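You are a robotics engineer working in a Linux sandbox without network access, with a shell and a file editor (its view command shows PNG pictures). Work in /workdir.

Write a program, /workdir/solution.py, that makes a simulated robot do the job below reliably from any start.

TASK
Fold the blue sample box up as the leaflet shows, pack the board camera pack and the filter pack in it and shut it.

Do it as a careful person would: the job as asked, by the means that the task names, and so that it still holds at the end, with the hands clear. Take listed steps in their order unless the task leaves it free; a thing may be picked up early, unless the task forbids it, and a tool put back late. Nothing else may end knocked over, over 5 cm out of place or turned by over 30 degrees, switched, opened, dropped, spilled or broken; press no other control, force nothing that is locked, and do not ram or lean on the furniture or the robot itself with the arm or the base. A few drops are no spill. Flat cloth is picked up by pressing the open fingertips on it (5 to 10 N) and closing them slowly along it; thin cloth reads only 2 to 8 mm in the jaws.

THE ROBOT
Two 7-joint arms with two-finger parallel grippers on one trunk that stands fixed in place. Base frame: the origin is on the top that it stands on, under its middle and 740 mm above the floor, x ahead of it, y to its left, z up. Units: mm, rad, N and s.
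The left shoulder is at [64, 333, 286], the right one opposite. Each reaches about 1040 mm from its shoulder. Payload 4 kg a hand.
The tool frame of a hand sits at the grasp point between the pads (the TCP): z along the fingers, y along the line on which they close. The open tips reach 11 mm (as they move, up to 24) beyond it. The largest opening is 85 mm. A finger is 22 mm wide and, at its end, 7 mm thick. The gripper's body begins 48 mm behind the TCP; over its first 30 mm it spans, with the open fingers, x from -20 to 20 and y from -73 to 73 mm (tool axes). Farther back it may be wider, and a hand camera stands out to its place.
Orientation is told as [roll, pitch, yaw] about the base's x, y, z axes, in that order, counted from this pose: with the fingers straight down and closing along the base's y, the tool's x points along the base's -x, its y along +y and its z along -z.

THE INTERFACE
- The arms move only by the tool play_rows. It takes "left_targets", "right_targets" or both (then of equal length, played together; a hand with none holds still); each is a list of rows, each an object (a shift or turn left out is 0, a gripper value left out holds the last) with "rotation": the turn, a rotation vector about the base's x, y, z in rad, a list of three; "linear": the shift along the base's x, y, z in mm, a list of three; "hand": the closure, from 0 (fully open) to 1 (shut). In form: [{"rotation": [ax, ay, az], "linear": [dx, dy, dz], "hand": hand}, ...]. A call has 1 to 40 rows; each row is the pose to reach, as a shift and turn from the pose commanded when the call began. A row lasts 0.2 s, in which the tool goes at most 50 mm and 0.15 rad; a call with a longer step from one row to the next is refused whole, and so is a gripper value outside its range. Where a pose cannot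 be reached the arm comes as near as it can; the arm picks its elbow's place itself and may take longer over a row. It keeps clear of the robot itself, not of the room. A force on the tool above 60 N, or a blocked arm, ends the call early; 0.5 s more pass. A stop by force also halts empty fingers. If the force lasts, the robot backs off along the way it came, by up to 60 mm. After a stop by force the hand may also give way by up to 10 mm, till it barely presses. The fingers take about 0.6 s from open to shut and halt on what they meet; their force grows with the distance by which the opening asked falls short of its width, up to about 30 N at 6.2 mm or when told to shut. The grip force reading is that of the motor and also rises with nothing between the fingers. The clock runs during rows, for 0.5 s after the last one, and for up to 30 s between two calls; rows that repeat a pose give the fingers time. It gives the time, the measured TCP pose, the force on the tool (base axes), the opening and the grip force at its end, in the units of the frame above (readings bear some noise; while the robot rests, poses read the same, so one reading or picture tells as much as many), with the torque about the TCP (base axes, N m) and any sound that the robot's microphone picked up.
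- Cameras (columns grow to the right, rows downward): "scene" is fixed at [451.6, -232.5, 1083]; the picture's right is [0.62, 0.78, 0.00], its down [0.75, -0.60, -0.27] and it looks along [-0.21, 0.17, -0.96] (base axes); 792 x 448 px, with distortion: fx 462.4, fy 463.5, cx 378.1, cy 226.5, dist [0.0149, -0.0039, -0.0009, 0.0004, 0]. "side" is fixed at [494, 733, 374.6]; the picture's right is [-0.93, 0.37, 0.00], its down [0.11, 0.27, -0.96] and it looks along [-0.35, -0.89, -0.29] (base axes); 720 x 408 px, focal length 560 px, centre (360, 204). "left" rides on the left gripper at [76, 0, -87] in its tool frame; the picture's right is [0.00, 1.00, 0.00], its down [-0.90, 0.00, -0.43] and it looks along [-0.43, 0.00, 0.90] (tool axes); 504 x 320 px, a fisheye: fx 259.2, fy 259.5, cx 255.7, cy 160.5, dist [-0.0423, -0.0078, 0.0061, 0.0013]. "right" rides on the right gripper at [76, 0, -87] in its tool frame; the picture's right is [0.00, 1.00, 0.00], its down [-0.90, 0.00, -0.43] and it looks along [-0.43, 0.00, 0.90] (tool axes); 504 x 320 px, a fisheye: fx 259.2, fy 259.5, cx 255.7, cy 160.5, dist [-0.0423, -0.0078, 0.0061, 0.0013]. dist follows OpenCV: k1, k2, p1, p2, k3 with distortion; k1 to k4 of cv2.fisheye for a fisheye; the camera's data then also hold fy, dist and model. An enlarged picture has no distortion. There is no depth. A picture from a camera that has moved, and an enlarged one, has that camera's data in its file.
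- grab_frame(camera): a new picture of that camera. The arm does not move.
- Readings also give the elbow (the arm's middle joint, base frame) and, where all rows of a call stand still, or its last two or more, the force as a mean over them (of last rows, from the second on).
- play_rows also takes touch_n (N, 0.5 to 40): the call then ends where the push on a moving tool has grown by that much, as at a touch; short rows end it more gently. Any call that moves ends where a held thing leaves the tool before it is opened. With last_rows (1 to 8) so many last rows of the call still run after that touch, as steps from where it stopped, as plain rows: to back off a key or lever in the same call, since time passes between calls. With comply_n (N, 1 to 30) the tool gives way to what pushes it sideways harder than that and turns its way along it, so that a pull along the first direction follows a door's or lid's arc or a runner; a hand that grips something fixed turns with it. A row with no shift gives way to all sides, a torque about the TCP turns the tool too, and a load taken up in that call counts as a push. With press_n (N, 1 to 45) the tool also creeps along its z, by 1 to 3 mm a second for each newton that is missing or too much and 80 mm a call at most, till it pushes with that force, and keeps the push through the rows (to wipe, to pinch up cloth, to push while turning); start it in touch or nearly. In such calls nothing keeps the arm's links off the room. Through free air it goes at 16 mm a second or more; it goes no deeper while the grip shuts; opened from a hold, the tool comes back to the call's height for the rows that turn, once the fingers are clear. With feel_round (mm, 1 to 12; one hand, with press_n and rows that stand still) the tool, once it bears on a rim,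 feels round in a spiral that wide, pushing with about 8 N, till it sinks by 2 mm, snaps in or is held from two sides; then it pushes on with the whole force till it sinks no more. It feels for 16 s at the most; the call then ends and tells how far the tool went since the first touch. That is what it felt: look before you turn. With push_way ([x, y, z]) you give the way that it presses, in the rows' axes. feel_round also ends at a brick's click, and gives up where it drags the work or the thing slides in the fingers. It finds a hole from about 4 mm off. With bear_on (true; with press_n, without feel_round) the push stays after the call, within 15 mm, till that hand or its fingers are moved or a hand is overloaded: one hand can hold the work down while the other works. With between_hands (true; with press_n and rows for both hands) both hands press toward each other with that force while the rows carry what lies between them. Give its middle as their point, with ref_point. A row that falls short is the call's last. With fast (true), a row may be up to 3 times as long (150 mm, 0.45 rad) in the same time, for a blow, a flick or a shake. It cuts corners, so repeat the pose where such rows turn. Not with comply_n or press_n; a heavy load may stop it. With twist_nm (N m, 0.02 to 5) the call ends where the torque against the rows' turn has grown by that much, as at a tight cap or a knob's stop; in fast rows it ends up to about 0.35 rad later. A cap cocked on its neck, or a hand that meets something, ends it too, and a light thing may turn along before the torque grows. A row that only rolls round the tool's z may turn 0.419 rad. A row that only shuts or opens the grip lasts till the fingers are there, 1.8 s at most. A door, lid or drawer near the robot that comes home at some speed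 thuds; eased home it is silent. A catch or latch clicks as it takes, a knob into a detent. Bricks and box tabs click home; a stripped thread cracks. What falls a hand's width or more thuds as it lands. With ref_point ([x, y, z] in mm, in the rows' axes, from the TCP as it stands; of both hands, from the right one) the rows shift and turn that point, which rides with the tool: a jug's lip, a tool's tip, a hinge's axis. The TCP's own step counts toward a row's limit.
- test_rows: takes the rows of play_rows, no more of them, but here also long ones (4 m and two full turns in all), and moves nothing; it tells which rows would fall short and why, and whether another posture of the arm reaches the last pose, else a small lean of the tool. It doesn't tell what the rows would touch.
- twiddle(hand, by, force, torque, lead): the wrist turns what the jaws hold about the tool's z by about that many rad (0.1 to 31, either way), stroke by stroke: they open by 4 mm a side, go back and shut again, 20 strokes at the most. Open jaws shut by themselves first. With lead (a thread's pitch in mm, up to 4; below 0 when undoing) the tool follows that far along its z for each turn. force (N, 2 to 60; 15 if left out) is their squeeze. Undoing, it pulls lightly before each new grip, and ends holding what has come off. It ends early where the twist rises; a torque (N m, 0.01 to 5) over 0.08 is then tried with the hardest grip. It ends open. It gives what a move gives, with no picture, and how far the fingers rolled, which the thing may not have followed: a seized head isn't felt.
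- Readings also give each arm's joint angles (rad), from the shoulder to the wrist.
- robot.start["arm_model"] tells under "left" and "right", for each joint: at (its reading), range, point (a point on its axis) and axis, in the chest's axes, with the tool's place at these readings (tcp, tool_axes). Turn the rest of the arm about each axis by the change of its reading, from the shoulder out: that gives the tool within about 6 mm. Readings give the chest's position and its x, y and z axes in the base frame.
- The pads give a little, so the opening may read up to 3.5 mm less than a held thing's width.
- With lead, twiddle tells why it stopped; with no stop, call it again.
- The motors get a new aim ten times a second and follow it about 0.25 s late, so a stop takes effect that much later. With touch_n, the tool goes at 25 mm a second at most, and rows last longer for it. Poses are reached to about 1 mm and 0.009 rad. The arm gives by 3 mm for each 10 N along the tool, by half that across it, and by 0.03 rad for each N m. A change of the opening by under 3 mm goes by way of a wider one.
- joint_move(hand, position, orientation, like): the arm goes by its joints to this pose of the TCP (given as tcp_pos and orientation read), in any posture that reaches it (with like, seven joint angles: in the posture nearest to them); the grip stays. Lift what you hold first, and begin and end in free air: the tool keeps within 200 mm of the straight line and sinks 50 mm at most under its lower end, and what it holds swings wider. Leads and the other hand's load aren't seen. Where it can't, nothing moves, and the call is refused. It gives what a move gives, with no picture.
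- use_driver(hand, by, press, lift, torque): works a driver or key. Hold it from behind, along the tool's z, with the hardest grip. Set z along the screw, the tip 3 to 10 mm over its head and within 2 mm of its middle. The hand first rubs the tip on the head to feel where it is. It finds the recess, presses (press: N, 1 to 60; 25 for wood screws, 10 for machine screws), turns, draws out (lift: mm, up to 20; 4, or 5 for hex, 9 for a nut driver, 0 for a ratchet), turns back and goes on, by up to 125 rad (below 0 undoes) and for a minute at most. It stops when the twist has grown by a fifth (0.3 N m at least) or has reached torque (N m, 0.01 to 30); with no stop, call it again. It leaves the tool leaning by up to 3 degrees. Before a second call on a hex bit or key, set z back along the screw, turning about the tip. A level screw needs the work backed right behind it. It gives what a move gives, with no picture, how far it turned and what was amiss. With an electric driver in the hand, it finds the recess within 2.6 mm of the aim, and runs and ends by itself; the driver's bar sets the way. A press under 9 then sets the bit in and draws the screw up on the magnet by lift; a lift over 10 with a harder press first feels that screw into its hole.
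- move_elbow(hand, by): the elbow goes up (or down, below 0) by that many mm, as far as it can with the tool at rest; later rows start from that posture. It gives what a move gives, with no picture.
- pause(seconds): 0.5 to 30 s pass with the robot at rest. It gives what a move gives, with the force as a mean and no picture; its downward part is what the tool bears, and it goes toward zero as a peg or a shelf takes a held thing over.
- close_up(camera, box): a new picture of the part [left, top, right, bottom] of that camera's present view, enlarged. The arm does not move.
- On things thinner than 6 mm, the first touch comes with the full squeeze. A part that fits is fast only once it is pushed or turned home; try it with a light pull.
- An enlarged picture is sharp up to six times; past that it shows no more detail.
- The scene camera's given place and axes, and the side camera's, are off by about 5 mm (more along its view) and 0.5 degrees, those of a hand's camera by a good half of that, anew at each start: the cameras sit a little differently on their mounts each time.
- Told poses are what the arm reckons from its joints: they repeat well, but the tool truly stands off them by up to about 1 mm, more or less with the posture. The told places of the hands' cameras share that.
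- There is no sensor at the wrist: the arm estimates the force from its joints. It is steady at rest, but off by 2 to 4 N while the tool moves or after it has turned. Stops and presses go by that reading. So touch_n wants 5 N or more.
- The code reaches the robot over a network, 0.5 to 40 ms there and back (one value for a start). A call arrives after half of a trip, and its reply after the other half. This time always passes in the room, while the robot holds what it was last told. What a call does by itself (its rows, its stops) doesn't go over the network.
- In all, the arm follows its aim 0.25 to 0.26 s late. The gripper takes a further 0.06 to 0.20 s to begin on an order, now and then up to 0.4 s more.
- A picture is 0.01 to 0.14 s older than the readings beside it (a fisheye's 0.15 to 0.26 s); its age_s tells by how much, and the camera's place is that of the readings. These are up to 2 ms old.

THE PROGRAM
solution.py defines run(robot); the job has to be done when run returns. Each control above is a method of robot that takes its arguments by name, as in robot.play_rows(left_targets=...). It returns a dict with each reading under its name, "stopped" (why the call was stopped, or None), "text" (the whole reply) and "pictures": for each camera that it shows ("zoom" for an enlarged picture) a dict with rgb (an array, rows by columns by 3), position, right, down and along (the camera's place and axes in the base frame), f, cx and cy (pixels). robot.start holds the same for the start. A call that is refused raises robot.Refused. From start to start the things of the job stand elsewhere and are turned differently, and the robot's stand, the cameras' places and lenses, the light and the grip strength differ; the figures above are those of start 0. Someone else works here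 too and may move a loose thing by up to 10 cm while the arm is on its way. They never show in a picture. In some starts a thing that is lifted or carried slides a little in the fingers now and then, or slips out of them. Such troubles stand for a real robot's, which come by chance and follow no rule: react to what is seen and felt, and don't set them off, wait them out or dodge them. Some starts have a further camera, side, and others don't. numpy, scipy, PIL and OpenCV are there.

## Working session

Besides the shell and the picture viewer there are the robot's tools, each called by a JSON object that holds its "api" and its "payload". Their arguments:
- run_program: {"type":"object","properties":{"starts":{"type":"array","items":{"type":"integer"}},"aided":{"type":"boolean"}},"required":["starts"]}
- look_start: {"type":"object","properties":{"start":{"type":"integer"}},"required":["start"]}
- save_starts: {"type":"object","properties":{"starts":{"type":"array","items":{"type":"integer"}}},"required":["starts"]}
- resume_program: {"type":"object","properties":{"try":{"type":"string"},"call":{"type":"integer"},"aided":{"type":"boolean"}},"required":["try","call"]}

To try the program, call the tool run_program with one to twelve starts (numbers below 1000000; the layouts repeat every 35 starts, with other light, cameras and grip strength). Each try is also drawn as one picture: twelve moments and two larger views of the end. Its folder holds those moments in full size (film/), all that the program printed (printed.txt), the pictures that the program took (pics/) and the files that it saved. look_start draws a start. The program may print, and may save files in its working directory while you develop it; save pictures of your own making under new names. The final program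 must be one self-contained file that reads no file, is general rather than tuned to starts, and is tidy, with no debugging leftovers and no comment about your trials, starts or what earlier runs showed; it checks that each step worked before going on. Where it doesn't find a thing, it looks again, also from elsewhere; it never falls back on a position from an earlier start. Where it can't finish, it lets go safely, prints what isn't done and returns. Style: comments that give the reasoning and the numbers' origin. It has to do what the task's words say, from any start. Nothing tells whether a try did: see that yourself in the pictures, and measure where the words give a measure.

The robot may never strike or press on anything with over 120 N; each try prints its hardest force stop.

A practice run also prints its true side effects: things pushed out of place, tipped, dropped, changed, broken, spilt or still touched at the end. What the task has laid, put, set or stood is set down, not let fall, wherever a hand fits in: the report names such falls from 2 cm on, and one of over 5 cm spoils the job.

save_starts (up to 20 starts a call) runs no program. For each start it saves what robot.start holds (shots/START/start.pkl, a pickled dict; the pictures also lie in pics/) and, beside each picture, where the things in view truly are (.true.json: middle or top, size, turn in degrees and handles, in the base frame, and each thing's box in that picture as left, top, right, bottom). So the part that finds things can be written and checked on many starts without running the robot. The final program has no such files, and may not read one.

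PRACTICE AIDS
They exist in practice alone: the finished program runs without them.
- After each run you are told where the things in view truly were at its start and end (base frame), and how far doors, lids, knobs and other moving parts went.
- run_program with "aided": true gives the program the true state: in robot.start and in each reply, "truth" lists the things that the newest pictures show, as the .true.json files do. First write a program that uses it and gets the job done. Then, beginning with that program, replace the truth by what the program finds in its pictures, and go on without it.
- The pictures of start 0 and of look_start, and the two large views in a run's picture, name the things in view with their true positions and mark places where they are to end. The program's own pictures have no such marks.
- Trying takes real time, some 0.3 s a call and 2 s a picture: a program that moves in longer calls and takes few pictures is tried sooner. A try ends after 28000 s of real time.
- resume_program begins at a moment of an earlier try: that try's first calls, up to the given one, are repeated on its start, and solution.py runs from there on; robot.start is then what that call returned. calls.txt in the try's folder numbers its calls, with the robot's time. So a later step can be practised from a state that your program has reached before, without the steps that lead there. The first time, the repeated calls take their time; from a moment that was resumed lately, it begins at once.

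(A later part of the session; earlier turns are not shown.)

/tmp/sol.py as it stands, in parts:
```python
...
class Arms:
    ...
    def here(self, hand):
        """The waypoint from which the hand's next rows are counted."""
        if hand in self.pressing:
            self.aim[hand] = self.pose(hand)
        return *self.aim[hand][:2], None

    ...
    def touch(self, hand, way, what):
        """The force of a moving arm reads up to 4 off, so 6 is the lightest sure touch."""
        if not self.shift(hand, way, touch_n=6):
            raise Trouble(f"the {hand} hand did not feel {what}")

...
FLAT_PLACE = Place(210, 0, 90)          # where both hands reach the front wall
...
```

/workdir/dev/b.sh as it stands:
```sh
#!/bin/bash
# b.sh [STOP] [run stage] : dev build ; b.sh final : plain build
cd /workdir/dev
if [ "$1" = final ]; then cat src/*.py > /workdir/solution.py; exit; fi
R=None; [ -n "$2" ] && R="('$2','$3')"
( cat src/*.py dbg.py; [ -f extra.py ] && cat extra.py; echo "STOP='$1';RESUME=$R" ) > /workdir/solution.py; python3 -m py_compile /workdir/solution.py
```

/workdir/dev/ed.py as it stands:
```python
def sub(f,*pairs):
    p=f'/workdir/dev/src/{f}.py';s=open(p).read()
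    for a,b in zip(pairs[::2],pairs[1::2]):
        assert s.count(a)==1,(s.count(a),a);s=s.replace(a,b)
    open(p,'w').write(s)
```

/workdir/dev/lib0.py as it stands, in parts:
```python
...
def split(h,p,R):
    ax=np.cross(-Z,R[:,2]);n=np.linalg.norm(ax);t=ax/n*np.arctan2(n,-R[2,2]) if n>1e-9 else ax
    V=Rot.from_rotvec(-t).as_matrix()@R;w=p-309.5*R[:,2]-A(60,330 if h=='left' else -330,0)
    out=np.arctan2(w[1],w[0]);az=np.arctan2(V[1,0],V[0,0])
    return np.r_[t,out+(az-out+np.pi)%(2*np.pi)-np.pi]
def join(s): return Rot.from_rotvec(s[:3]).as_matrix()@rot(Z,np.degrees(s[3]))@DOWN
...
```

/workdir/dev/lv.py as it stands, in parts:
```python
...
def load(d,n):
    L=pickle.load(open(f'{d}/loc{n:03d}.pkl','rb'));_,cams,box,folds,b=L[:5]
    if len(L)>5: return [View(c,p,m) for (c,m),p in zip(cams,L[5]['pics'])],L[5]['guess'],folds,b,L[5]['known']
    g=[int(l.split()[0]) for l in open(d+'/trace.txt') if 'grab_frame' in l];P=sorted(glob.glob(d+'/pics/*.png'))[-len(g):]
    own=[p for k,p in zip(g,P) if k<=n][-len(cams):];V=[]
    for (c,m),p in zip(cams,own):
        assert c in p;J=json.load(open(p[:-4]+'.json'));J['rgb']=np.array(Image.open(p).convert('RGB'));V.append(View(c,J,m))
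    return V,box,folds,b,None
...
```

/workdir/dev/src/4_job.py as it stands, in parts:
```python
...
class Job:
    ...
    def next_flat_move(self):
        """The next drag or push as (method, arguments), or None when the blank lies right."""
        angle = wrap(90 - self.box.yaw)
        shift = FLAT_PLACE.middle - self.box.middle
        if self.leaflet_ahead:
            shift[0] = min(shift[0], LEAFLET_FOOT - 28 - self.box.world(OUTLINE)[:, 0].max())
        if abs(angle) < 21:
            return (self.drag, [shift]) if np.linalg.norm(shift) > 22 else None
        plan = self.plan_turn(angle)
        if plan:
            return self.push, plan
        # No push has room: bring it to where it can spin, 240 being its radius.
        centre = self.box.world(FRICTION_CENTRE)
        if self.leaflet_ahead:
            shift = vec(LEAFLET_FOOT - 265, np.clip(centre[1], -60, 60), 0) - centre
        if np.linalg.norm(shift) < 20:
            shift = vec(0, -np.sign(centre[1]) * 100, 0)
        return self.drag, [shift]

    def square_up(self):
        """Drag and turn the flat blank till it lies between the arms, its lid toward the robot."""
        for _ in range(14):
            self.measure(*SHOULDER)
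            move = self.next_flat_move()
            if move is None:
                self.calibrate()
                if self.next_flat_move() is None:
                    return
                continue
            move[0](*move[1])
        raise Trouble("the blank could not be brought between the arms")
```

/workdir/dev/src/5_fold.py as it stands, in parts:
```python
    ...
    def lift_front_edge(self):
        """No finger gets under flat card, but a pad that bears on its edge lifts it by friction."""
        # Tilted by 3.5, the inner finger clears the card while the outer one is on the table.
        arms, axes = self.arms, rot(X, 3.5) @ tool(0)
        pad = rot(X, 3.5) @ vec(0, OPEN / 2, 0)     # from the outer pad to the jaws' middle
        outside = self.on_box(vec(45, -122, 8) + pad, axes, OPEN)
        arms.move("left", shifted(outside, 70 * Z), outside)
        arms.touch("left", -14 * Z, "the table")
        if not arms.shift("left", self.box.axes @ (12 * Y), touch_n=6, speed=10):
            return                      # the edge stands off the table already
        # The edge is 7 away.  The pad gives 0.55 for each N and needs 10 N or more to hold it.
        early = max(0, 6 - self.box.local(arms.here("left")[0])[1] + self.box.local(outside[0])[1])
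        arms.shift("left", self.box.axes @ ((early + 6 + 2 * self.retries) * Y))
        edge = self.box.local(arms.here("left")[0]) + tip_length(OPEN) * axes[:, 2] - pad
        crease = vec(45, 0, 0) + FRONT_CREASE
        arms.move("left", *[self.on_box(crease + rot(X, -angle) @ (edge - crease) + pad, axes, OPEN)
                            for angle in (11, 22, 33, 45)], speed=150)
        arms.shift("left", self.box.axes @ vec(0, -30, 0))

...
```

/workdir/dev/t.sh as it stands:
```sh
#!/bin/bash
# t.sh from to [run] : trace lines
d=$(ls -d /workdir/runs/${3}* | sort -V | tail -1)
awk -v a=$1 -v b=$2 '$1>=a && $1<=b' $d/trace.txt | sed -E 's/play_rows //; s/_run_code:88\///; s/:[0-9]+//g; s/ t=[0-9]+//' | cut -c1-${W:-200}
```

```bash
cd /workdir/dev; for s in 13 15 1 4 8 11 12 14 23 26 31 33; do echo "## $s"; grep -E "lift_front_edge" ../runs/053_start$s/trace.txt | sed -E 's/play_rows //; s/:[0-9]+//g; s/ t=[0-9]+//; s/R\([^)]*\) F\([^)]*\) o[0-9]+//; s/^([0-9]+) [^ ]+/\1/' | cut -c1-110 | sed -n '2,5p;8,11p;14,17p;20,23p' ; done; grep -n "locate" ../runs/053_start13/printed.txt | head -20
```

```text
## 13
65 L(290 34 11) F(1 -2 1) o85  box(211 -11 2)91,0 
66 L(288 35 11) F(1 -0 0) o85  box(211 -11 2)91,0 
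67 L(288 35 11) F(18 3 -3) o86  box(211 -11 2)91,0 
68 L(265 34 51) F(1 1 -1) o85  box(211 -11 2)91,0 
103 L(291 35 11) F(1 0 0) o85  box(211 -11 2)91,0 
104 L(288 36 11) F(1 -0 -0) o85  box(211 -11 2)91,0 
105 L(288 35 11) F(21 2 -4) o86  box(211 -11 2)91,0 
106 L(264 35 50) F(0 -1 -1) o85  box(211 -11 2)91,0 
139 L(290 34 11) F(0 -1 1) o85  box(211 -11 2)91,0 
140 L(288 34 11) F(1 1 -1) o85  box(211 -11 2)91,0 
141 L(288 34 11) F(24 5 -6) o86  box(211 -11 2)91,0 
142 L(262 34 49) F(2 1 -2) o85  box(211 -11 2)91,0 
175 L(291 34 11) F(-0 2 -1) o85  box(211 -11 2)91,0 
176 L(288 34 11) F(2 0 1) o85  box(211 -11 2)91,0 
177 L(288 35 10) F(27 4 -5) o86  box(211 -11 2)91,0 
178 L(261 34 48) F(1 0 -2) o84  box(211 -11 2)91,0 
## 15
63 L(297 11 11) F(1 -0 2) o85  box(209 -12 2)76,0 
64 L(293 12 11) F(1 0 1) o85  box(209 -12 2)76,0 
65 L(292 13 11) F(12 -3 -3) o86  box(209 -12 2)76,0 
66 L(272 18 51) F(1 -0 -2) o85  box(208 -11 2)77,0 F=4
101 L(296 14 11) F(-1 -1 1) o85  box(208 -11 2)77,0 F=4
102 L(292 15 11) F(1 -0 0) o85  box(208 -11 2)77,0 F=4
103 L(292 15 11) F(16 -2 -4) o86  box(208 -11 2)77,0 F=4
104 L(289 18 17) F(1 0 -0) o85  box(206 -10 2)78,0 F=6
135 L(292 16 11) F(1 -0 1) o85  box(206 -10 2)78,0 F=6
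136 L(292 17 11) F(24 -4 -6) o86  box(206 -10 2)78,0 F=6
137 L(285 18 17) F(-1 -1 -1) o85  box(201 -11 2)79,0 F=6
163 L(288 18 22) F(0 1 -0) o85  box(201 -10 2)79,0 F=6
166 L(278 22 14) F(13 3 1) o86  box(199 -9 2)80,0 F=6
167 L(261 24 50) F(7 2 2) o86  box(198 -9 2)80,0 F=45
168 L(285 19 47) F(-1 0 -0) o85  box(198 -9 2)80,0 F=18
## 1
90 L(292 30 14) F(-0 1 1) o85  box(212 -13 2)89,0 
91 L(286 30 14) F(1 -1 0) o85  box(212 -13 2)89,0 
92 L(285 30 14) F(10 0 0) o86  box(212 -13 2)89,0 F=1
93 L(268 31 54) F(8 2 2) o86  box(211 -13 2)90,0 F=42
## 4
89 L(301 38 13) F(1 1 2) o85  box(212 16 2)75,0 
90 L(294 40 14) F(-1 -2 0) o85  box(212 16 2)75,0 
91 L(293 40 13) F(7 -3 -1) o85  box(212 16 2)75,0 
92 L(273 46 52) F(-3 -2 -0) o85  box(211 17 2)76,0 F=11
## 8
64 L(293 41 14) F(-2 0 2) o85  box(210 4 2)85,0 
65 L(286 42 14) F(2 0 0) o85  box(210 4 2)85,0 
66 L(286 42 14) F(10 0 0) o85  box(210 4 2)85,0 F=1
67 L(269 44 54) F(7 0 1) o85  box(209 4 2)85,0 F=42
## 11
53 L(293 26 14) F(-0 1 0) o85  box(214 -20 2)90,0 
54 L(286 26 14) F(0 0 1) o85  box(214 -20 2)90,0 
55 L(286 25 13) F(9 1 0) o85  box(214 -20 2)90,0 
56 L(268 26 54) F(7 2 2) o85  box(213 -20 2)91,0 F=42
## 12
74 L(286 46 14) F(1 1 3) o85  box(206 3 2)90,0 
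75 L(278 46 14) F(2 1 0) o85  box(206 3 2)90,0 F=1
76 L(277 47 14) F(10 2 -0) o85  box(205 3 2)90,0 
77 L(261 47 53) F(9 3 -1) o86  box(205 4 2)90,0 F=41
## 14
54 L(281 41 14) F(2 1 2) o85  box(209 -15 2)99,0 
55 L(275 41 14) F(1 -0 -1) o85  box(209 -15 2)99,0 
56 L(274 41 14) F(10 3 1) o86  box(209 -15 2)99,0 F=1
57 L(258 39 54) F(7 2 1) o86  box(208 -14 2)99,0 F=42
## 23
166 L(282 45 14) F(-1 0 1) o85  box(197 10 2)83,0 
167 L(275 46 13) F(1 0 0) o85  box(197 10 2)83,0 
168 L(274 46 14) F(10 1 -0) o85  box(197 10 2)83,0 
169 L(253 48 53) F(1 -1 0) o85  box(196 10 2)84,0 F=6
## 26
174 L(244 48 14) F(0 1 1) o85  box(182 -18 2)108,0 
175 L(238 47 14) F(1 -1 0) o85  box(182 -18 2)108,0 
176 L(237 47 14) F(12 4 -0) o86  box(182 -18 2)108,0 
177 L(220 42 54) F(8 4 0) o86  box(181 -18 2)109,0 F=43
## 31
168 L(270 42 13) F(-0 0 2) o85  box(181 20 2)75,0 
169 L(263 44 14) F(2 -1 -0) o85  box(181 20 2)75,0 
170 L(262 45 13) F(9 -3 -0) o85  box(181 20 2)75,0 
171 L(247 49 52) F(9 -1 1) o86  box(181 21 2)76,0 F=39
## 33
218 L(274 41 14) F(0 1 2) o85  box(185 14 2)78,0 
219 L(266 44 14) F(2 -0 1) o85  box(185 14 2)79,0 
220 L(264 45 14) F(13 1 1) o86  box(184 14 2)79,0 F=1
221 L(250 48 51) F(12 2 3) o86  box(183 15 2)79,0 F=38
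2:  [10] locate True (172.2 -100.4 85.2) err(-1.8 -0.4 0.2) f498
9:  [30] locate True (172.3 -100.5 85.2) err(-1.7 -0.5 0.2) f216
12:  [41] locate True (202.9 -32.8 89.7) err(-2.1 -0.8 -0.3) f233
15:  [52] locate True (208.8 -12.2 91.0) err(-2.2 -1.2 0.0) f239
16:  [58] locate True (210.7 -11.9 91.0) err(-0.3 -0.9 -0.0) f459
17:  [63] locate True (210.7 -11.7 91.0) err(-0.3 -0.7 -0.0) f100
20:  [88] locate True (210.7 -11.4 91.0) err(-0.3 -0.4 -0.0) f173
21:  [94] locate True (210.6 -11.6 91.0) err(-0.4 -0.6 0.0) f328
22:  [101] locate True (211.0 -11.3 91.1) err(0.0 -0.3 0.1) f70
25:  [126] locate True (210.9 -11.7 91.0) err(-0.1 -0.7 0.0) f174
26:  [132] locate True (210.9 -12.1 90.9) err(-0.1 -1.1 -0.1) f342
27:  [137] locate True (210.9 -11.8 90.9) err(-0.1 -0.8 -0.1) f71
30:  [162] locate True (210.9 -11.8 90.9) err(-0.1 -0.8 -0.1) f177
31:  [168] locate True (211.2 -12.1 91.0) err(0.2 -1.1 0.0) f331
32:  [173] locate True (211.4 -11.5 91.1) err(0.4 -0.5 0.1) f70
35:  [198] locate True (211.0 -11.8 91.0) err(0.0 -0.8 0.0) f174
36:  [204] locate True (211.2 -12.2 91.0) err(0.2 -1.2 -0.0) f339
37:  [211] locate True (211.3 -11.6 91.0) err(0.3 -0.6 0.0) f73
```

```bash
cd /workdir/dev; cat map.py | head -40; python3 - <<'E'
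import json,glob
for n in range(35):
    T={}
    for f in glob.glob(f'/workdir/shots/{n}/**/*.true.json',recursive=True):
        d=json.load(open(f))
        for t in (d if isinstance(d,list) else d.get('things',[])): T[t['name']]=t
    b=T['blue sample box'];l=T.get('leaflet')
    print(n,[round(v) for v in b['centre'][:2]],round(b['yaw']),'leaf',l and ([round(v) for v in l['centre']],round(l['yaw']),[round(v) for v in l['size']]),[k for k in T if 'box' not in k and 'pack' not in k and k!='leaflet'])
E
```

```text
import json,glob,numpy as np,cv2,pickle
HALF=[(0,-104.5),(10.5,-115),(85,-114),(109,-111.5),(134.5,-97),(134.5,-55.3),(149.5,-55.3),(156,-51),(214.3,-48.3),(217.5,-38),(217.5,38),(214.3,48.3),(156,51),(149.5,55.3),(134.5,55.3),(134.5,97),(109,111.5),(85,113),(78,117),(100,127),(115,143),(128.5,160),(128.5,194),(78.5,212),(72.5,219.5),(72.5,256),(67,269),(54.5,274)]
OUT=np.array(HALF+[(-x,y) for x,y in HALF[::-1]])
def truth(n):
    T={}
    for f in glob.glob(f'/workdir/shots/{n}/**/*.true.json',recursive=True):
        d=json.load(open(f))
        for t in (d if isinstance(d,list) else d['things']): T[t['name']]=t
    return T
def place(P,c,yaw):
    a=np.radians(yaw);return np.asarray(P)@np.array([[np.cos(a),np.sin(a)],[-np.sin(a),np.cos(a)]])+np.asarray(c)[:2]
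if __name__=='__main__':
  tiles=[];k=.23
  for n in range(35):
    T=truth(n);im=np.full((150,300,3),255,np.uint8);px=lambda P:np.int32(np.c_[150+np.atleast_2d(P)[:,1]*k,35+np.atleast_2d(P)[:,0]*k])
    b=T['blue sample box'];cv2.fillPoly(im,[px(place(OUT,b['centre'],b['yaw']))],(230,170,110))
    cv2.polylines(im,[px(place(OUT,(262,0),90))],True,(150,150,150))
    for c,r in(((0,0),50),((60,330),46),((60,-330),46)): cv2.circle(im,tuple(px(np.array(c))[0]),int(r*k),(0,0,0))
    s=f"{n} c{b['centre'][0]:.0f},{b['centre'][1]:.0f} {b['yaw']:.0f}"
    for nm,L,col in(('board camera pack',70,(0,0,200)),('filter pack',56,(0,170,220))):
        if nm in T:
            t=T[nm];cv2.fillPoly(im,[px(place(np.array([(1,1),(1,-1),(-1,-1),(-1,1)])*(L/2,24),t['centre'],t['yaw']))],col);s+=f" | {t['centre'][0]:.0f},{t['centre'][1]:.0f},{t['yaw']:.0f}"
        else: s+=' | ?'
    cv2.putText(im,str(n),(3,14),0,.5,(0,0,0));cv2.rectangle(im,(0,0),(299,149),(0,0,0));tiles.append(im);print(s)
  cv2.imwrite('a.png',np.vstack([np.hstack(tiles[i:i+5]) for i in range(0,35,5)]))
0 [169, -107] 96 leaf None []
1 [246, -209] 82 leaf None []
2 [41, 155] -90 leaf ([466, 82, 133], -95, [420, 193, 265]) []
3 [255, -78] 108 leaf None []
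4 [184, 39] 61 leaf None []
5 [217, -13] 111 leaf None []
6 [192, 81] 113 leaf None []
7 [235, -133] 77 leaf None []
8 [253, 19] 62 leaf None []
9 [306, -145] 93 leaf None []
10 [231, -135] 84 leaf None []
11 [219, -59] 89 leaf None []
12 [235, -97] 63 leaf None []
13 [174, -100] 85 leaf None []
14 [246, -61] 97 leaf None []
15 [195, -91] 73 leaf None []
16 [230, -105] 110 leaf None []
17 [149, 5] 90 leaf None []
18 [238, 76] 89 leaf None []
19 [156, 26] 58 leaf None []
20 [244, 33] 76 leaf None []
21 [216, -94] 55 leaf None []
22 [196, -65] 55 leaf None []
23 [87, -174] -93 leaf ([495, -66, 133], -90, [420, 193, 265]) []
24 [195, -58] 121 leaf None []
25 [193, -131] 123 leaf None []
26 [94, -157] -102 leaf ([464, -69, 133], -84, [420, 193, 265]) []
27 [191, -70] 104 leaf None []
28 [253, -43] 74 leaf None []
29 [146, 63] 102 leaf None []
30 [202, -113] 113 leaf None []
31 [31, 161] -72 leaf ([423, 115, 133], -86, [420, 193, 265]) []
32 [251, -30] 104 leaf None []
33 [85, 164] -72 leaf ([471, 184, 133], -90, [420, 193, 265]) []
34 [237, 78] 67 leaf None []
```

```bash
cd /workdir/dev; awk '{for(i=1;i<=NF;i++) if($i ~ /^leaf/ && $i!=p){p=$i; print}}' ../runs/053_start31/trace.txt | sed -E 's/play_rows //; s/:[0-9]+//g; s/ t=[0-9]+//' | cut -c1-190; echo; grep -E "locate|Setback|>>" ../runs/053_start33/printed.txt | head -32 | cut -c1-120
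```

```text
1 see_through/survey/take_posture L(65 801 370) F(1 1 -0) o85 R(374 37 370) F(-1 -0 -1) o85 box(31 161 2)-72,0 leaf423 
173 see_through/raise_flat_front/raise_front L(321 47 24) F(1 -0 -0) o0 R(148 -11 28) F(-2 -5 42) o0 box(181 21 2)76,0 leaf428 F=14
201 _run_code/see_through/crease_back L(304 62 61) F(-0 0 2) o3 R(325 -209 174) F(0 0 -1) o0 box(250 2 2)90,0 leaf438 F=90 B=58
266 see_through/fold_ears/fold_ear L(336 119 52) F(2 0 0) o0 R(304 -54 58) F(1 0 -0) o3 box(250 -1 2)90,0 leaf445 F=90 B=80 rfe=-6 lfe=88 rbe=84 lbe=83
401 measure/hover/wait_at L(297 125 57) F(-1 0 3) o10 R(320 -151 245) F(-0 0 -2) o85 box(265 40 2)90,0 leaf449 F=90 B=86 rfe=90 lfe=90 rbe=90 ro=90 rt=81 ri=99 li=98 L=-1 rw=92
425 see_through/crease_tuck/carry L(298 124 56) F(-1 -1 4) o10 R(250 -10 257) F(-3 -2 -1) o28 box(266 39 2)90,0 leaf450 F=90 B=87 rfe=90 rbe=90 ro=90 rt=81 ri=99 rw=92 lw=94 T=34

  [10] locate True (85.9 163.5 -71.7) err(0.9 -0.5 0.3) f413
  [30] locate True (85.9 163.1 -71.7) err(0.9 -0.9 0.3) f170
  [40] locate True (66.9 193.6 -52.5) err(1.9 -1.4 -0.5) f176
   [45] >> stopped in row 3 (left hand): the force on the tool passed its limit at 60 N (the readings are from after the
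Setback: a move was stopped: stopped in row 3 (left hand): the force on the tool passed its limit at 60 N (the readings 
  [52] locate True (67.0 178.2 -54.4) err(-0.0 -0.8 -0.4) f182
   [57] >> stopped in row 5 (left hand): the held thing left the tool; the commanded pose is now the measured one
  [63] locate True (77.0 69.3 -64.1) err(1.0 -1.7 -0.1) f215
  [73] locate True (16.4 118.6 -20.9) err(0.4 -1.4 0.1) f177
  [83] locate True (38.7 183.7 10.8) err(0.7 -1.3 -0.2) f185
   [88] >> stopped in row 5 (right hand): the held thing left the tool; the commanded pose is now the measured one
   [90] >> stopped in row 2 (right hand): the held thing left the tool; the commanded pose is now the measured one
  [94] locate True (74.9 75.8 -1.0) err(-0.1 -1.2 -0.0) f162
  [104] locate True (66.6 166.0 38.5) err(0.6 -1.0 -0.5) f144
   [109] >> stopped in row 6 (right hand): the held thing left the tool; the commanded pose is now the measured one
  [115] locate True (73.0 67.5 20.1) err(-0.0 -1.5 0.1) f166
  [125] locate True (52.2 122.2 47.0) err(0.2 -0.8 0.0) f146
   [130] >> stopped in row 5 (right hand): the held thing left the tool; the commanded pose is now the measured one
   [132] >> stopped in row 2 (right hand): the held thing left the tool; the commanded pose is now the measured one
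  [136] locate True (92.7 44.1 35.9) err(0.7 -0.9 -0.1) f174
  [146] locate True (58.7 92.2 62.7) err(0.7 -0.8 -0.3) f179
   [151] >> stopped in row 4 (right hand): the held thing left the tool; the commanded pose is now the measured one
   [153] >> stopped in row 2 (right hand): the held thing left the tool; the commanded pose is now the measured one
  [157] locate True (102.7 43.7 54.1) err(0.7 -1.3 0.1) f192
  [168] locate True (134.0 157.6 86.6) err(0.0 -1.4 -0.4) f201
   [175] >> stopped in row 2 (right hand): the held thing left the tool; the commanded pose is now the measured one
  [179] locate True (182.3 66.9 81.4) err(0.3 -1.1 0.4) f223
   [184] >> stopped in row 4 (left hand): the held thing left the tool; the commanded pose is now the measured one
   [186] >> stopped in row 2 (left hand): the held thing left the tool; the commanded pose is now the measured one
  [190] locate True (186.4 24.4 78.9) err(0.4 -1.6 -0.1) f228
   [195] >> stopped in row 2 (left hand): the held thing left the tool; the commanded pose is now the measured one
   [197] >> stopped in row 2 (left hand): the held thing left the tool; the commanded pose is now the measured one
```

```bash
cd /workdir/dev; python3 - <<'E'
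import cv2,glob,numpy as np
ims=[]
for n in (9,8,3,32,13,15):
    f=sorted(glob.glob(f'/workdir/shots/{n}/**/*scene.png',recursive=True))[0]
    im=cv2.resize(cv2.imread(f),(660,373));cv2.putText(im,str(n),(5,25),0,.9,(0,0,255),2);ims.append(im)
cv2.imwrite('a.png',np.vstack([np.hstack(ims[i:i+2]) for i in (0,2,4)]))
E
```

```text
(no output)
```

View /workdir/dev/a.png

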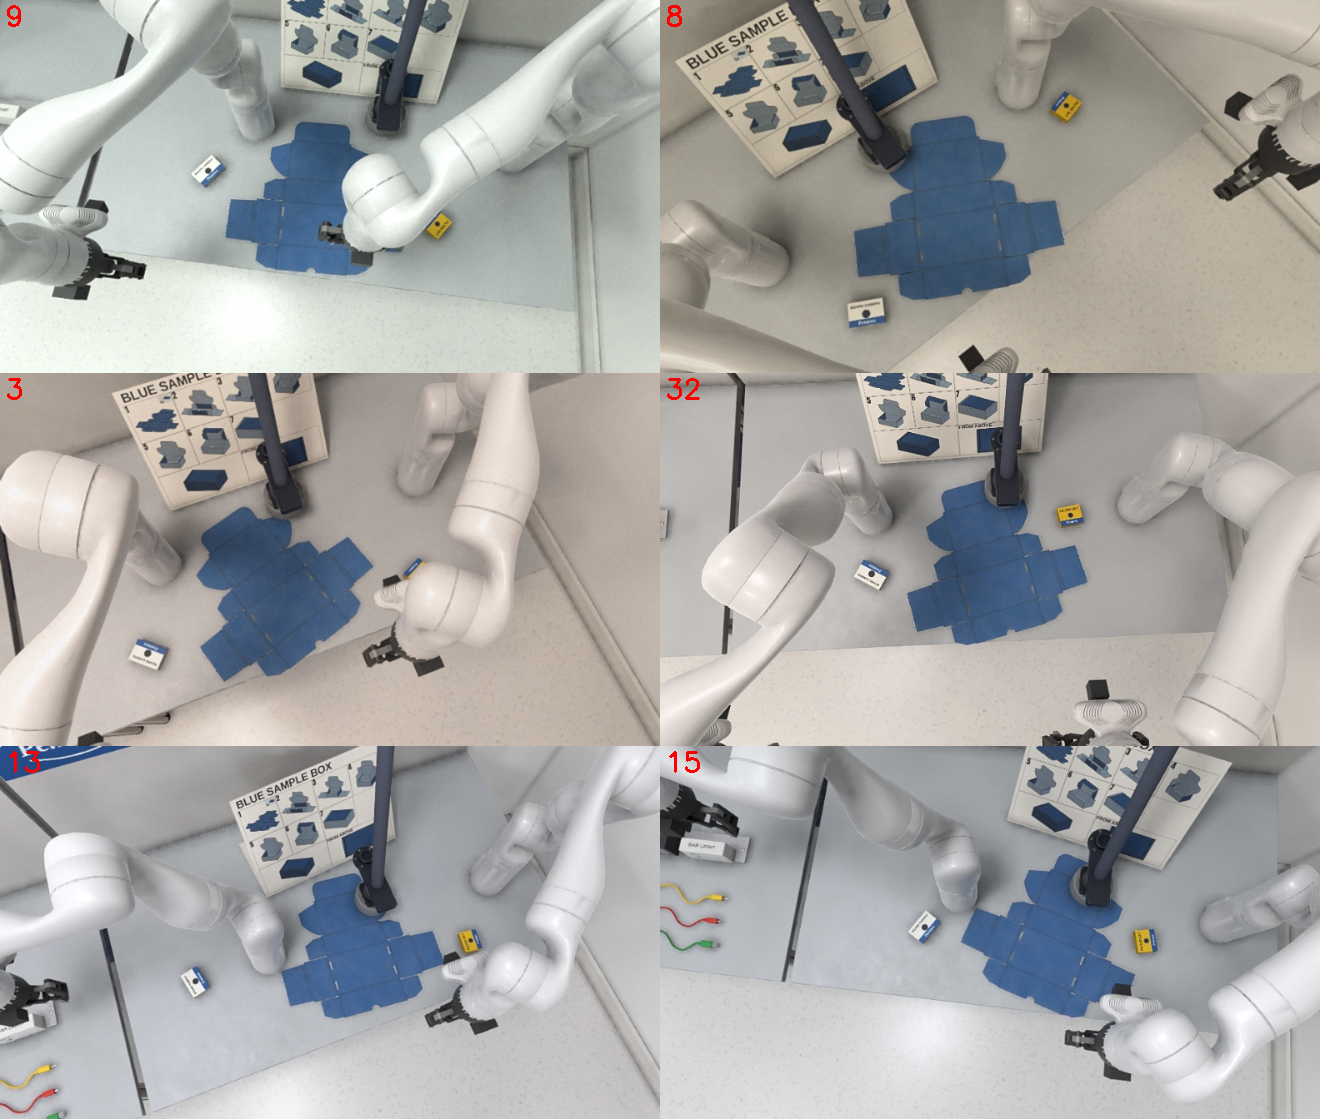

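```bash
cd /workdir/dev; W=200 ./t.sh 38 60 053_start33 | grep -v grab_frame; sed -n 41,47p ../runs/053_start33/joints.txt | cut -c1-150; grep -E "^ *(4[3-6])\b" ../runs/053_start33/calls.txt | cut -c1-300
```

```text
38 measure/hover/wait_at L(320 149 245) F(-3 -4 1) o85 R(320 -149 245) F(-1 0 0) o85 box(65 195 2)-52,0 leaf471 
41 approach/rest/wait_at L(320 149 245) F(-3 -5 1) o85 R(360 -418 245) F(-2 -1 0) o85 box(65 195 2)-52,0 leaf471 
42 square_up/drag/approach L(179 47 27) F(-3 -4 1) o70 R(360 -418 245) F(-1 -1 -0) o85 box(65 195 2)-52,0 
43 approach/touch/shift L(179 47 19) F(0 0 1) o70 R(360 -418 245) F(-2 -0 -0) o85 box(65 195 2)-52,0 
44 raise_flat_front/square_up/drag L(179 46 18) F(-1 2 15) o71 R(360 -418 245) F(-2 -0 -0) o85 box(65 195 2)-52,0 
45 square_up/drag/shift L(174 16 19) F(1 1 2) o70 R(360 -418 245) F(-1 -0 -0) o85 box(67 179 2)-54,0 
46 withdraw/let_go/ease L(174 17 25) F(-1 1 -2) o70 R(360 -418 245) F(-1 -0 0) o85 box(67 179 2)-54,0 
47 back_off/withdraw/let_go L(173 17 115) F(1 0 -1) o70 R(360 -418 245) F(-2 -0 0) o85 box(67 179 2)-54,0 
48 _back/back_off/withdraw L(172 18 250) F(1 -0 -0) o70 R(360 -418 245) F(-2 -0 -0) o85 box(67 179 2)-54,0 leaf471 
49 withdraw/rest/wait_at L(359 421 244) F(-2 -1 0) o85 R(360 -418 245) F(-1 -1 1) o85 box(67 179 2)-54,0 leaf471 
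50 measure/hover/wait_at L(320 150 244) F(-0 -1 1) o85 R(320 -152 245) F(-0 -0 1) o85 box(67 179 2)-54,0 leaf471 
53 approach/rest/wait_at L(320 150 244) F(0 -1 1) o85 R(360 -419 245) F(-2 -2 1) o85 box(67 179 2)-54,0 leaf471 
54 square_up/drag/approach L(174 28 27) F(-0 1 -0) o70 R(360 -419 245) F(-1 -1 0) o85 box(67 179 2)-54,0 
55 approach/touch/shift L(175 27 19) F(0 -0 1) o70 R(360 -420 245) F(-1 -1 0) o85 box(67 179 2)-54,0 
56 raise_flat_front/square_up/drag L(174 27 19) F(-0 0 12) o71 R(360 -419 245) F(-1 -1 0) o85 box(67 179 2)-54,0 
57 square_up/drag/shift L(158 -40 18) F(0 0 3) o70 R(360 -420 245) F(-1 -1 0) o85 box(72 137 2)-59,0 
58 square_up/drag/shift L(131 -150 18) F(0 6 13) o71 R(360 -420 246) F(-1 -0 0) o85 box(76 71 2)-64,0 
59 drag/leave_table/ease L(130 -153 22) F(0 -0 -1) o70 R(360 -419 245) F(-2 -0 -0) o85 box(76 71 2)-64,0 
60 square_up/drag/leave_table L(220 -150 199) F(0 -1 -0) o70 R(360 -420 245) F(-1 -0 0) o85 box(76 71 2)-64,0 
41 wait_at/approach L(15 12 -18 106 -1 70 -32)e(148 313 697) R(-5 12 11 106 1 72 16)e(146 -343 697)
42 approach/square_up L(55 34 -15 132 30 17 -45)e(197 141 636) R(-5 12 11 106 1 72 15)e(146 -343 697)
43 shift/approach L(57 35 -14 133 31 15 -45)e(196 132 631) R(-5 12 11 106 1 72 15)e(146 -343 697)
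44 drag/raise_flat_front L(57 35 -13 133 31 15 -46)e(195 131 631) R(-5 12 11 106 1 72 15)e(146 -343 697)
45 shift/square_up L(59 36 -15 128 29 19 -47)e(191 119 625) R(-5 12 11 106 1 72 16)e(146 -343 697)
46 ease/withdraw L(59 36 -15 128 28 20 -46)e(191 125 629) R(-5 12 11 106 1 72 15)e(146 -343 697)
47 let_go/back_off L(50 23 -27 123 18 37 -37)e(170 209 673) R(-5 12 11 106 1 72 15)e(146 -343 697)
43 99.3 s play_rows
44 100.5 s play_rows
45 101.6 s play_rows
46 102.5 s play_rows
```

```bash
cd /workdir/dev; for s in 12 26; do echo "# $s"; python3 - $s <<'E'
import re,sys
p=None
for l in open(f'/workdir/runs/053_start{sys.argv[1]}/trace.txt'):
    d=dict(re.findall(r' (rt|ri|lt|li|ro|lo)=(-?\d+)',l))
    if 'rt' not in d: continue
    k={a:int(b) for a,b in d.items()}
    if p is None or any(abs(k[a]-p.get(a,-99))>=2 for a in k):
        w=l.split();print(w[0],re.sub(r':\d+','',w[2] if w[1]=='play_rows' else w[1]),' '.join(f'{a}={b}' for a,b in k.items()));p={**(p or {}),**k}
E
grep -E "heard" ../runs/053_start$s/printed.txt | cut -c1-100; done
```

```text
# 12
190 see_through/fold_side/bend_side ro=22 rt=1 ri=1
191 see_through/fold_side/bend_side ro=86 rt=7 ri=7
192 see_through/fold_side/bend_side ro=89 rt=85 ri=10
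193 see_through/fold_side/bend_side ro=89 rt=90 ri=23
194 pause ro=90 rt=92 ri=22
195 see_through/fold_side/roll_side ro=90 rt=95 ri=31
196 see_through/fold_side/roll_side ro=89 rt=83 ri=83
197 see_through/fold_side/roll_side ro=90 rt=71 ri=109
198 see_through/fold_side/roll_side ro=90 rt=81 ri=100
199 fold_side/roll_side/set_jaws ro=90 rt=81 ri=98
202 see_through/fold_side/seat_side ro=90 rt=85 ri=94
215 see_through/fold_side/crease_side ro=90 rt=87 ri=94
218 see_through/fold_side/bend_side ro=90 rt=86 ri=94 lo=19 lt=1 li=1
219 see_through/fold_side/bend_side ro=90 rt=86 ri=94 lo=87 lt=7 li=6
220 see_through/fold_side/bend_side ro=90 rt=86 ri=94 lo=88 lt=86 li=10
221 see_through/fold_side/bend_side ro=90 rt=86 ri=94 lo=90 lt=98 li=13
223 see_through/fold_side/roll_side ro=90 rt=86 ri=94 lo=90 lt=99 li=28
224 see_through/fold_side/roll_side ro=90 rt=86 ri=94 lo=89 lt=80 li=88
225 see_through/fold_side/roll_side ro=90 rt=86 ri=94 lo=90 lt=71 li=109
226 see_through/fold_side/roll_side ro=90 rt=86 ri=94 lo=90 lt=79 li=101
227 fold_side/roll_side/set_jaws ro=90 rt=86 ri=94 lo=90 lt=80 li=99
299 grasp_wall/grasp/set_jaws rt=86 ri=93 lo=90 lt=82 li=99
364 see_through/shut_lid/let_go ro=90 rt=86 lo=90 lt=82 li=97
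   [198] >> heard: click, click
   [230] >> heard: click, click
# 26
290 see_through/fold_side/bend_side ro=22 rt=1 ri=1
291 see_through/fold_side/bend_side ro=86 rt=6 ri=6
292 see_through/fold_side/bend_side ro=88 rt=86 ri=10
293 see_through/fold_side/bend_side ro=89 rt=91 ri=23
294 pause ro=89 rt=93 ri=23
295 see_through/fold_side/roll_side ro=90 rt=96 ri=32
296 see_through/fold_side/roll_side ro=89 rt=78 ri=92
297 see_through/fold_side/roll_side ro=90 rt=71 ri=109
298 see_through/fold_side/roll_side ro=90 rt=81 ri=99
318 see_through/fold_side/bend_side ro=90 rt=81 ri=99 lo=19 lt=1 li=1
319 see_through/fold_side/bend_side ro=90 rt=81 ri=99 lo=86 lt=7 li=6
320 see_through/fold_side/bend_side ro=90 rt=81 ri=99 lo=89 lt=86 li=10
321 see_through/fold_side/bend_side ro=90 rt=81 ri=99 lo=89 lt=98 li=15
323 see_through/fold_side/roll_side ro=90 rt=81 ri=99 lo=90 lt=99 li=30
324 see_through/fold_side/roll_side ro=90 rt=81 ri=99 lo=89 lt=75 li=96
325 see_through/fold_side/roll_side ro=90 rt=81 ri=99 lo=90 lt=71 li=109
326 see_through/fold_side/roll_side ro=90 rt=81 ri=99 lo=90 lt=80 li=100
330 see_through/fold_side/seat_side ro=90 rt=81 ri=99 lo=90 lt=83 li=96
476 shut_lid/press_rim/press ro=90 rt=82 ri=97 lt=84
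   [298] >> heard: click, click
   [326] >> heard: click, click
```

View /workdir/runs/053_start12/film.png

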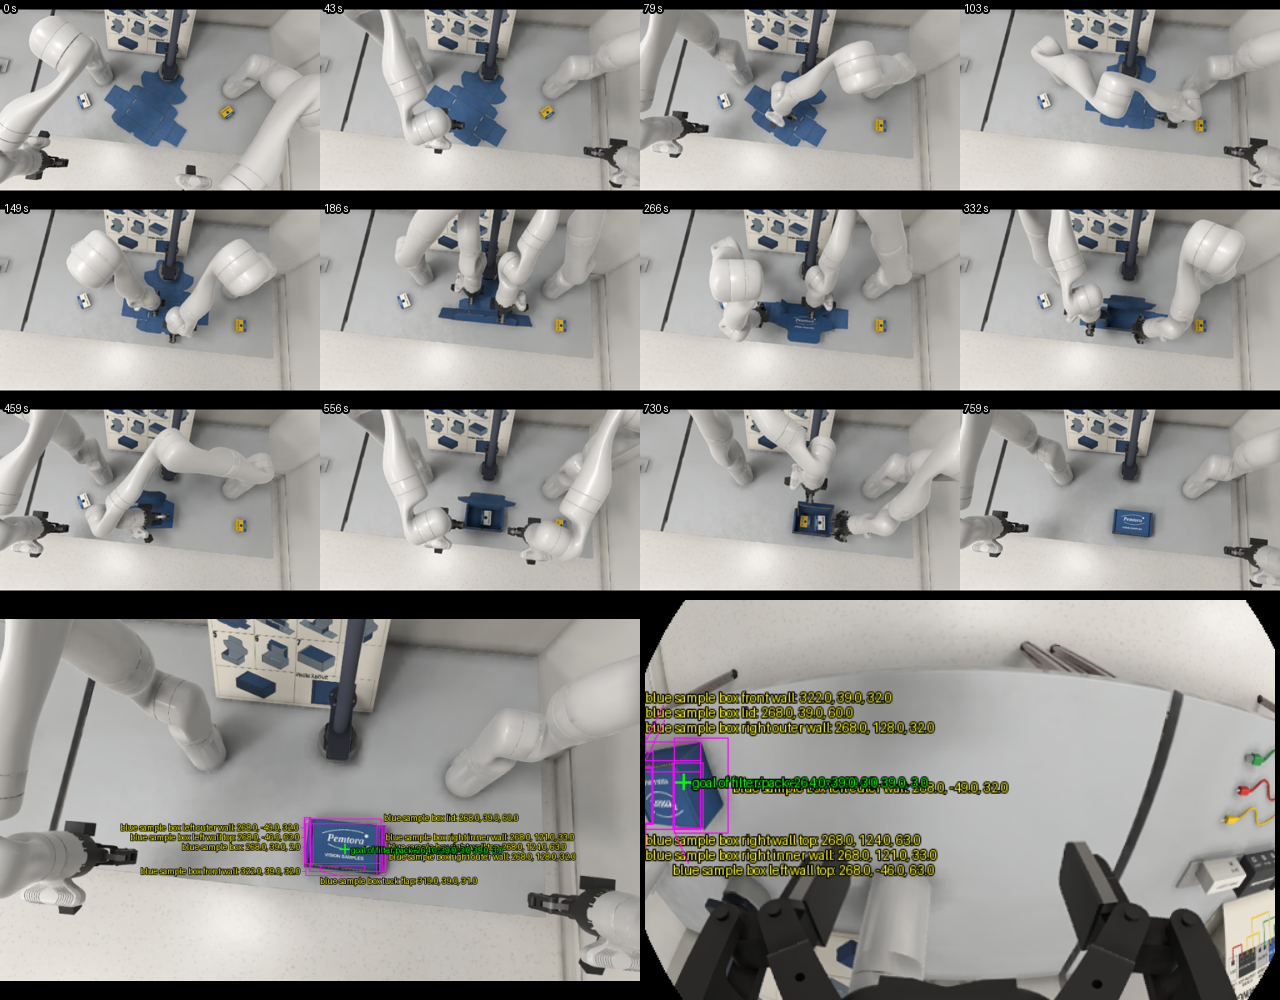

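```bash
cd /workdir/dev; for s in 12 26 11 4; do echo "# $s"; grep seat_side ../runs/053_start$s/trace.txt | sed -E 's/play_rows //; s/:[0-9]+//g; s/ t=[0-9]+//; s/^([0-9]+) [^ ]+/\1/; s/box\([^ ]* [^ ]* [^ ]* //; s/ (F|B|[lr][fb]e|[lr]w|L|T)=-?[0-9]+//g' | awk 'NR%4==3 || NR%4==0' | cut -c1-150; done
```

```text
# 12
202 L(257 83 88) F(-3 -0 6) o0 R(303 -54 57) F(-0 -1 3) o3 ro=90 rt=85 ri=94
203 L(257 84 115) F(-1 -1 -4) o0 R(303 -54 57) F(1 -1 2) o3 ro=90 rt=85 ri=94
230 L(264 85 56) F(-0 0 4) o10 R(255 -83 90) F(-3 -1 14) o0 ro=90 rt=86 ri=94 lo=90 lt=81 li=98
231 L(264 85 56) F(-1 0 5) o10 R(255 -84 115) F(0 -2 -0) o0 ro=90 rt=86 ri=94 lo=90 lt=81 li=98
# 26
302 L(256 83 90) F(-1 0 11) o0 R(304 -56 58) F(-2 -0 2) o3 ro=90 rt=81 ri=98
303 L(255 83 115) F(-0 0 -3) o0 R(304 -56 58) F(0 -0 3) o3 ro=90 rt=81 ri=98
330 L(264 86 57) F(-1 0 2) o10 R(256 -83 90) F(-3 -1 12) o0 ro=90 rt=81 ri=99 lo=90 lt=83 li=96
331 L(264 85 57) F(0 2 0) o10 R(256 -84 115) F(-4 1 -4) o0 ro=90 rt=81 ri=99 lo=90 lt=83 li=96
# 11
181 L(256 83 90) F(-1 -0 13) o0 R(304 -55 57) F(0 -1 1) o3 ro=90 rt=81 ri=98
182 L(256 84 115) F(0 -0 0) o0 R(303 -55 57) F(0 0 2) o3 ro=90 rt=81 ri=98
209 L(264 85 57) F(-1 -0 5) o9 R(256 -83 91) F(-2 -1 19) o0 ro=90 rt=81 ri=99 lo=90 lt=70 li=109
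210 L(264 85 57) F(-0 -1 3) o9 R(256 -84 115) F(2 -0 2) o0 ro=90 rt=81 ri=99 lo=90 lt=70 li=109
213 L(264 85 57) F(0 -1 5) o9 R(256 -83 91) F(-5 -3 26) o0 ro=90 rt=81 ri=99 lo=90 lt=70 li=109
214 L(264 85 57) F(0 -1 4) o9 R(256 -84 115) F(1 -1 1) o0 ro=90 rt=81 ri=99 lo=90 lt=70 li=109
217 L(264 85 57) F(-0 -1 1) o9 R(256 -83 90) F(-4 -4 36) o0 ro=90 rt=81 ri=99 lo=90 lt=70 li=108
218 L(264 85 57) F(0 -0 4) o9 R(256 -84 114) F(-0 -1 -1) o0 ro=90 rt=81 ri=99 lo=90 lt=70 li=109
248 L(264 84 56) F(1 0 -0) o9 R(256 -82 90) F(-2 1 15) o0 ro=90 rt=82 ri=99 lo=90 lt=82 li=98
249 L(264 84 56) F(0 0 -0) o9 R(255 -83 115) F(0 -2 1) o0 ro=90 rt=82 ri=99 lo=90 lt=82 li=97
# 4
217 L(255 83 90) F(-3 -0 12) o0 R(305 -54 57) F(-0 1 -0) o3 ro=90 rt=80 ri=99
218 L(255 84 116) F(-0 0 0) o0 R(305 -54 57) F(-1 1 -1) o3 ro=90 rt=80 ri=99
245 L(263 86 56) F(-0 -1 3) o10 R(255 -82 90) F(-2 0 14) o0 ro=90 rt=81 ri=100 lo=90 lt=80 li=99
246 L(263 86 56) F(-2 0 1) o10 R(256 -83 115) F(-1 0 -1) o0 ro=90 rt=81 ri=100 lo=90 lt=81 li=99
```

```bash
cd /workdir/dev; cp -r src src_053; cat > /tmp/e.py <<'E'
from ed import sub
sub('5_fold','''        arms.touch("left", -14 * Z, "the table")
        if not arms.shift("left", self.box.axes @ (12 * Y), touch_n=6, speed=10):''','''        arms.touch("left", -14 * Z, "the table")
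        if outside[0][2] - arms.here("left")[0][2] > 9.4:
            # The outer finger hangs past the table's edge, and the inner one has met the card.
            arms.shift("left", 3 * Z)
        if not arms.shift("left", self.box.axes @ (12 * Y), touch_n=6, speed=10):''')
sub('4_job','''        shift = FLAT_PLACE.middle - self.box.middle
        if self.leaflet_ahead:''','''        # If the front wall would not come up, it is tried farther from the table's edge.
        shift = FLAT_PLACE.middle - 15 * min(self.retries, 2) * X - self.box.middle
        if self.leaflet_ahead:''','for _ in range(14):','for _ in range(20):')
E
PYTHONPATH=. python3 /tmp/e.py; ./b.sh
```

```text
(no output)
```

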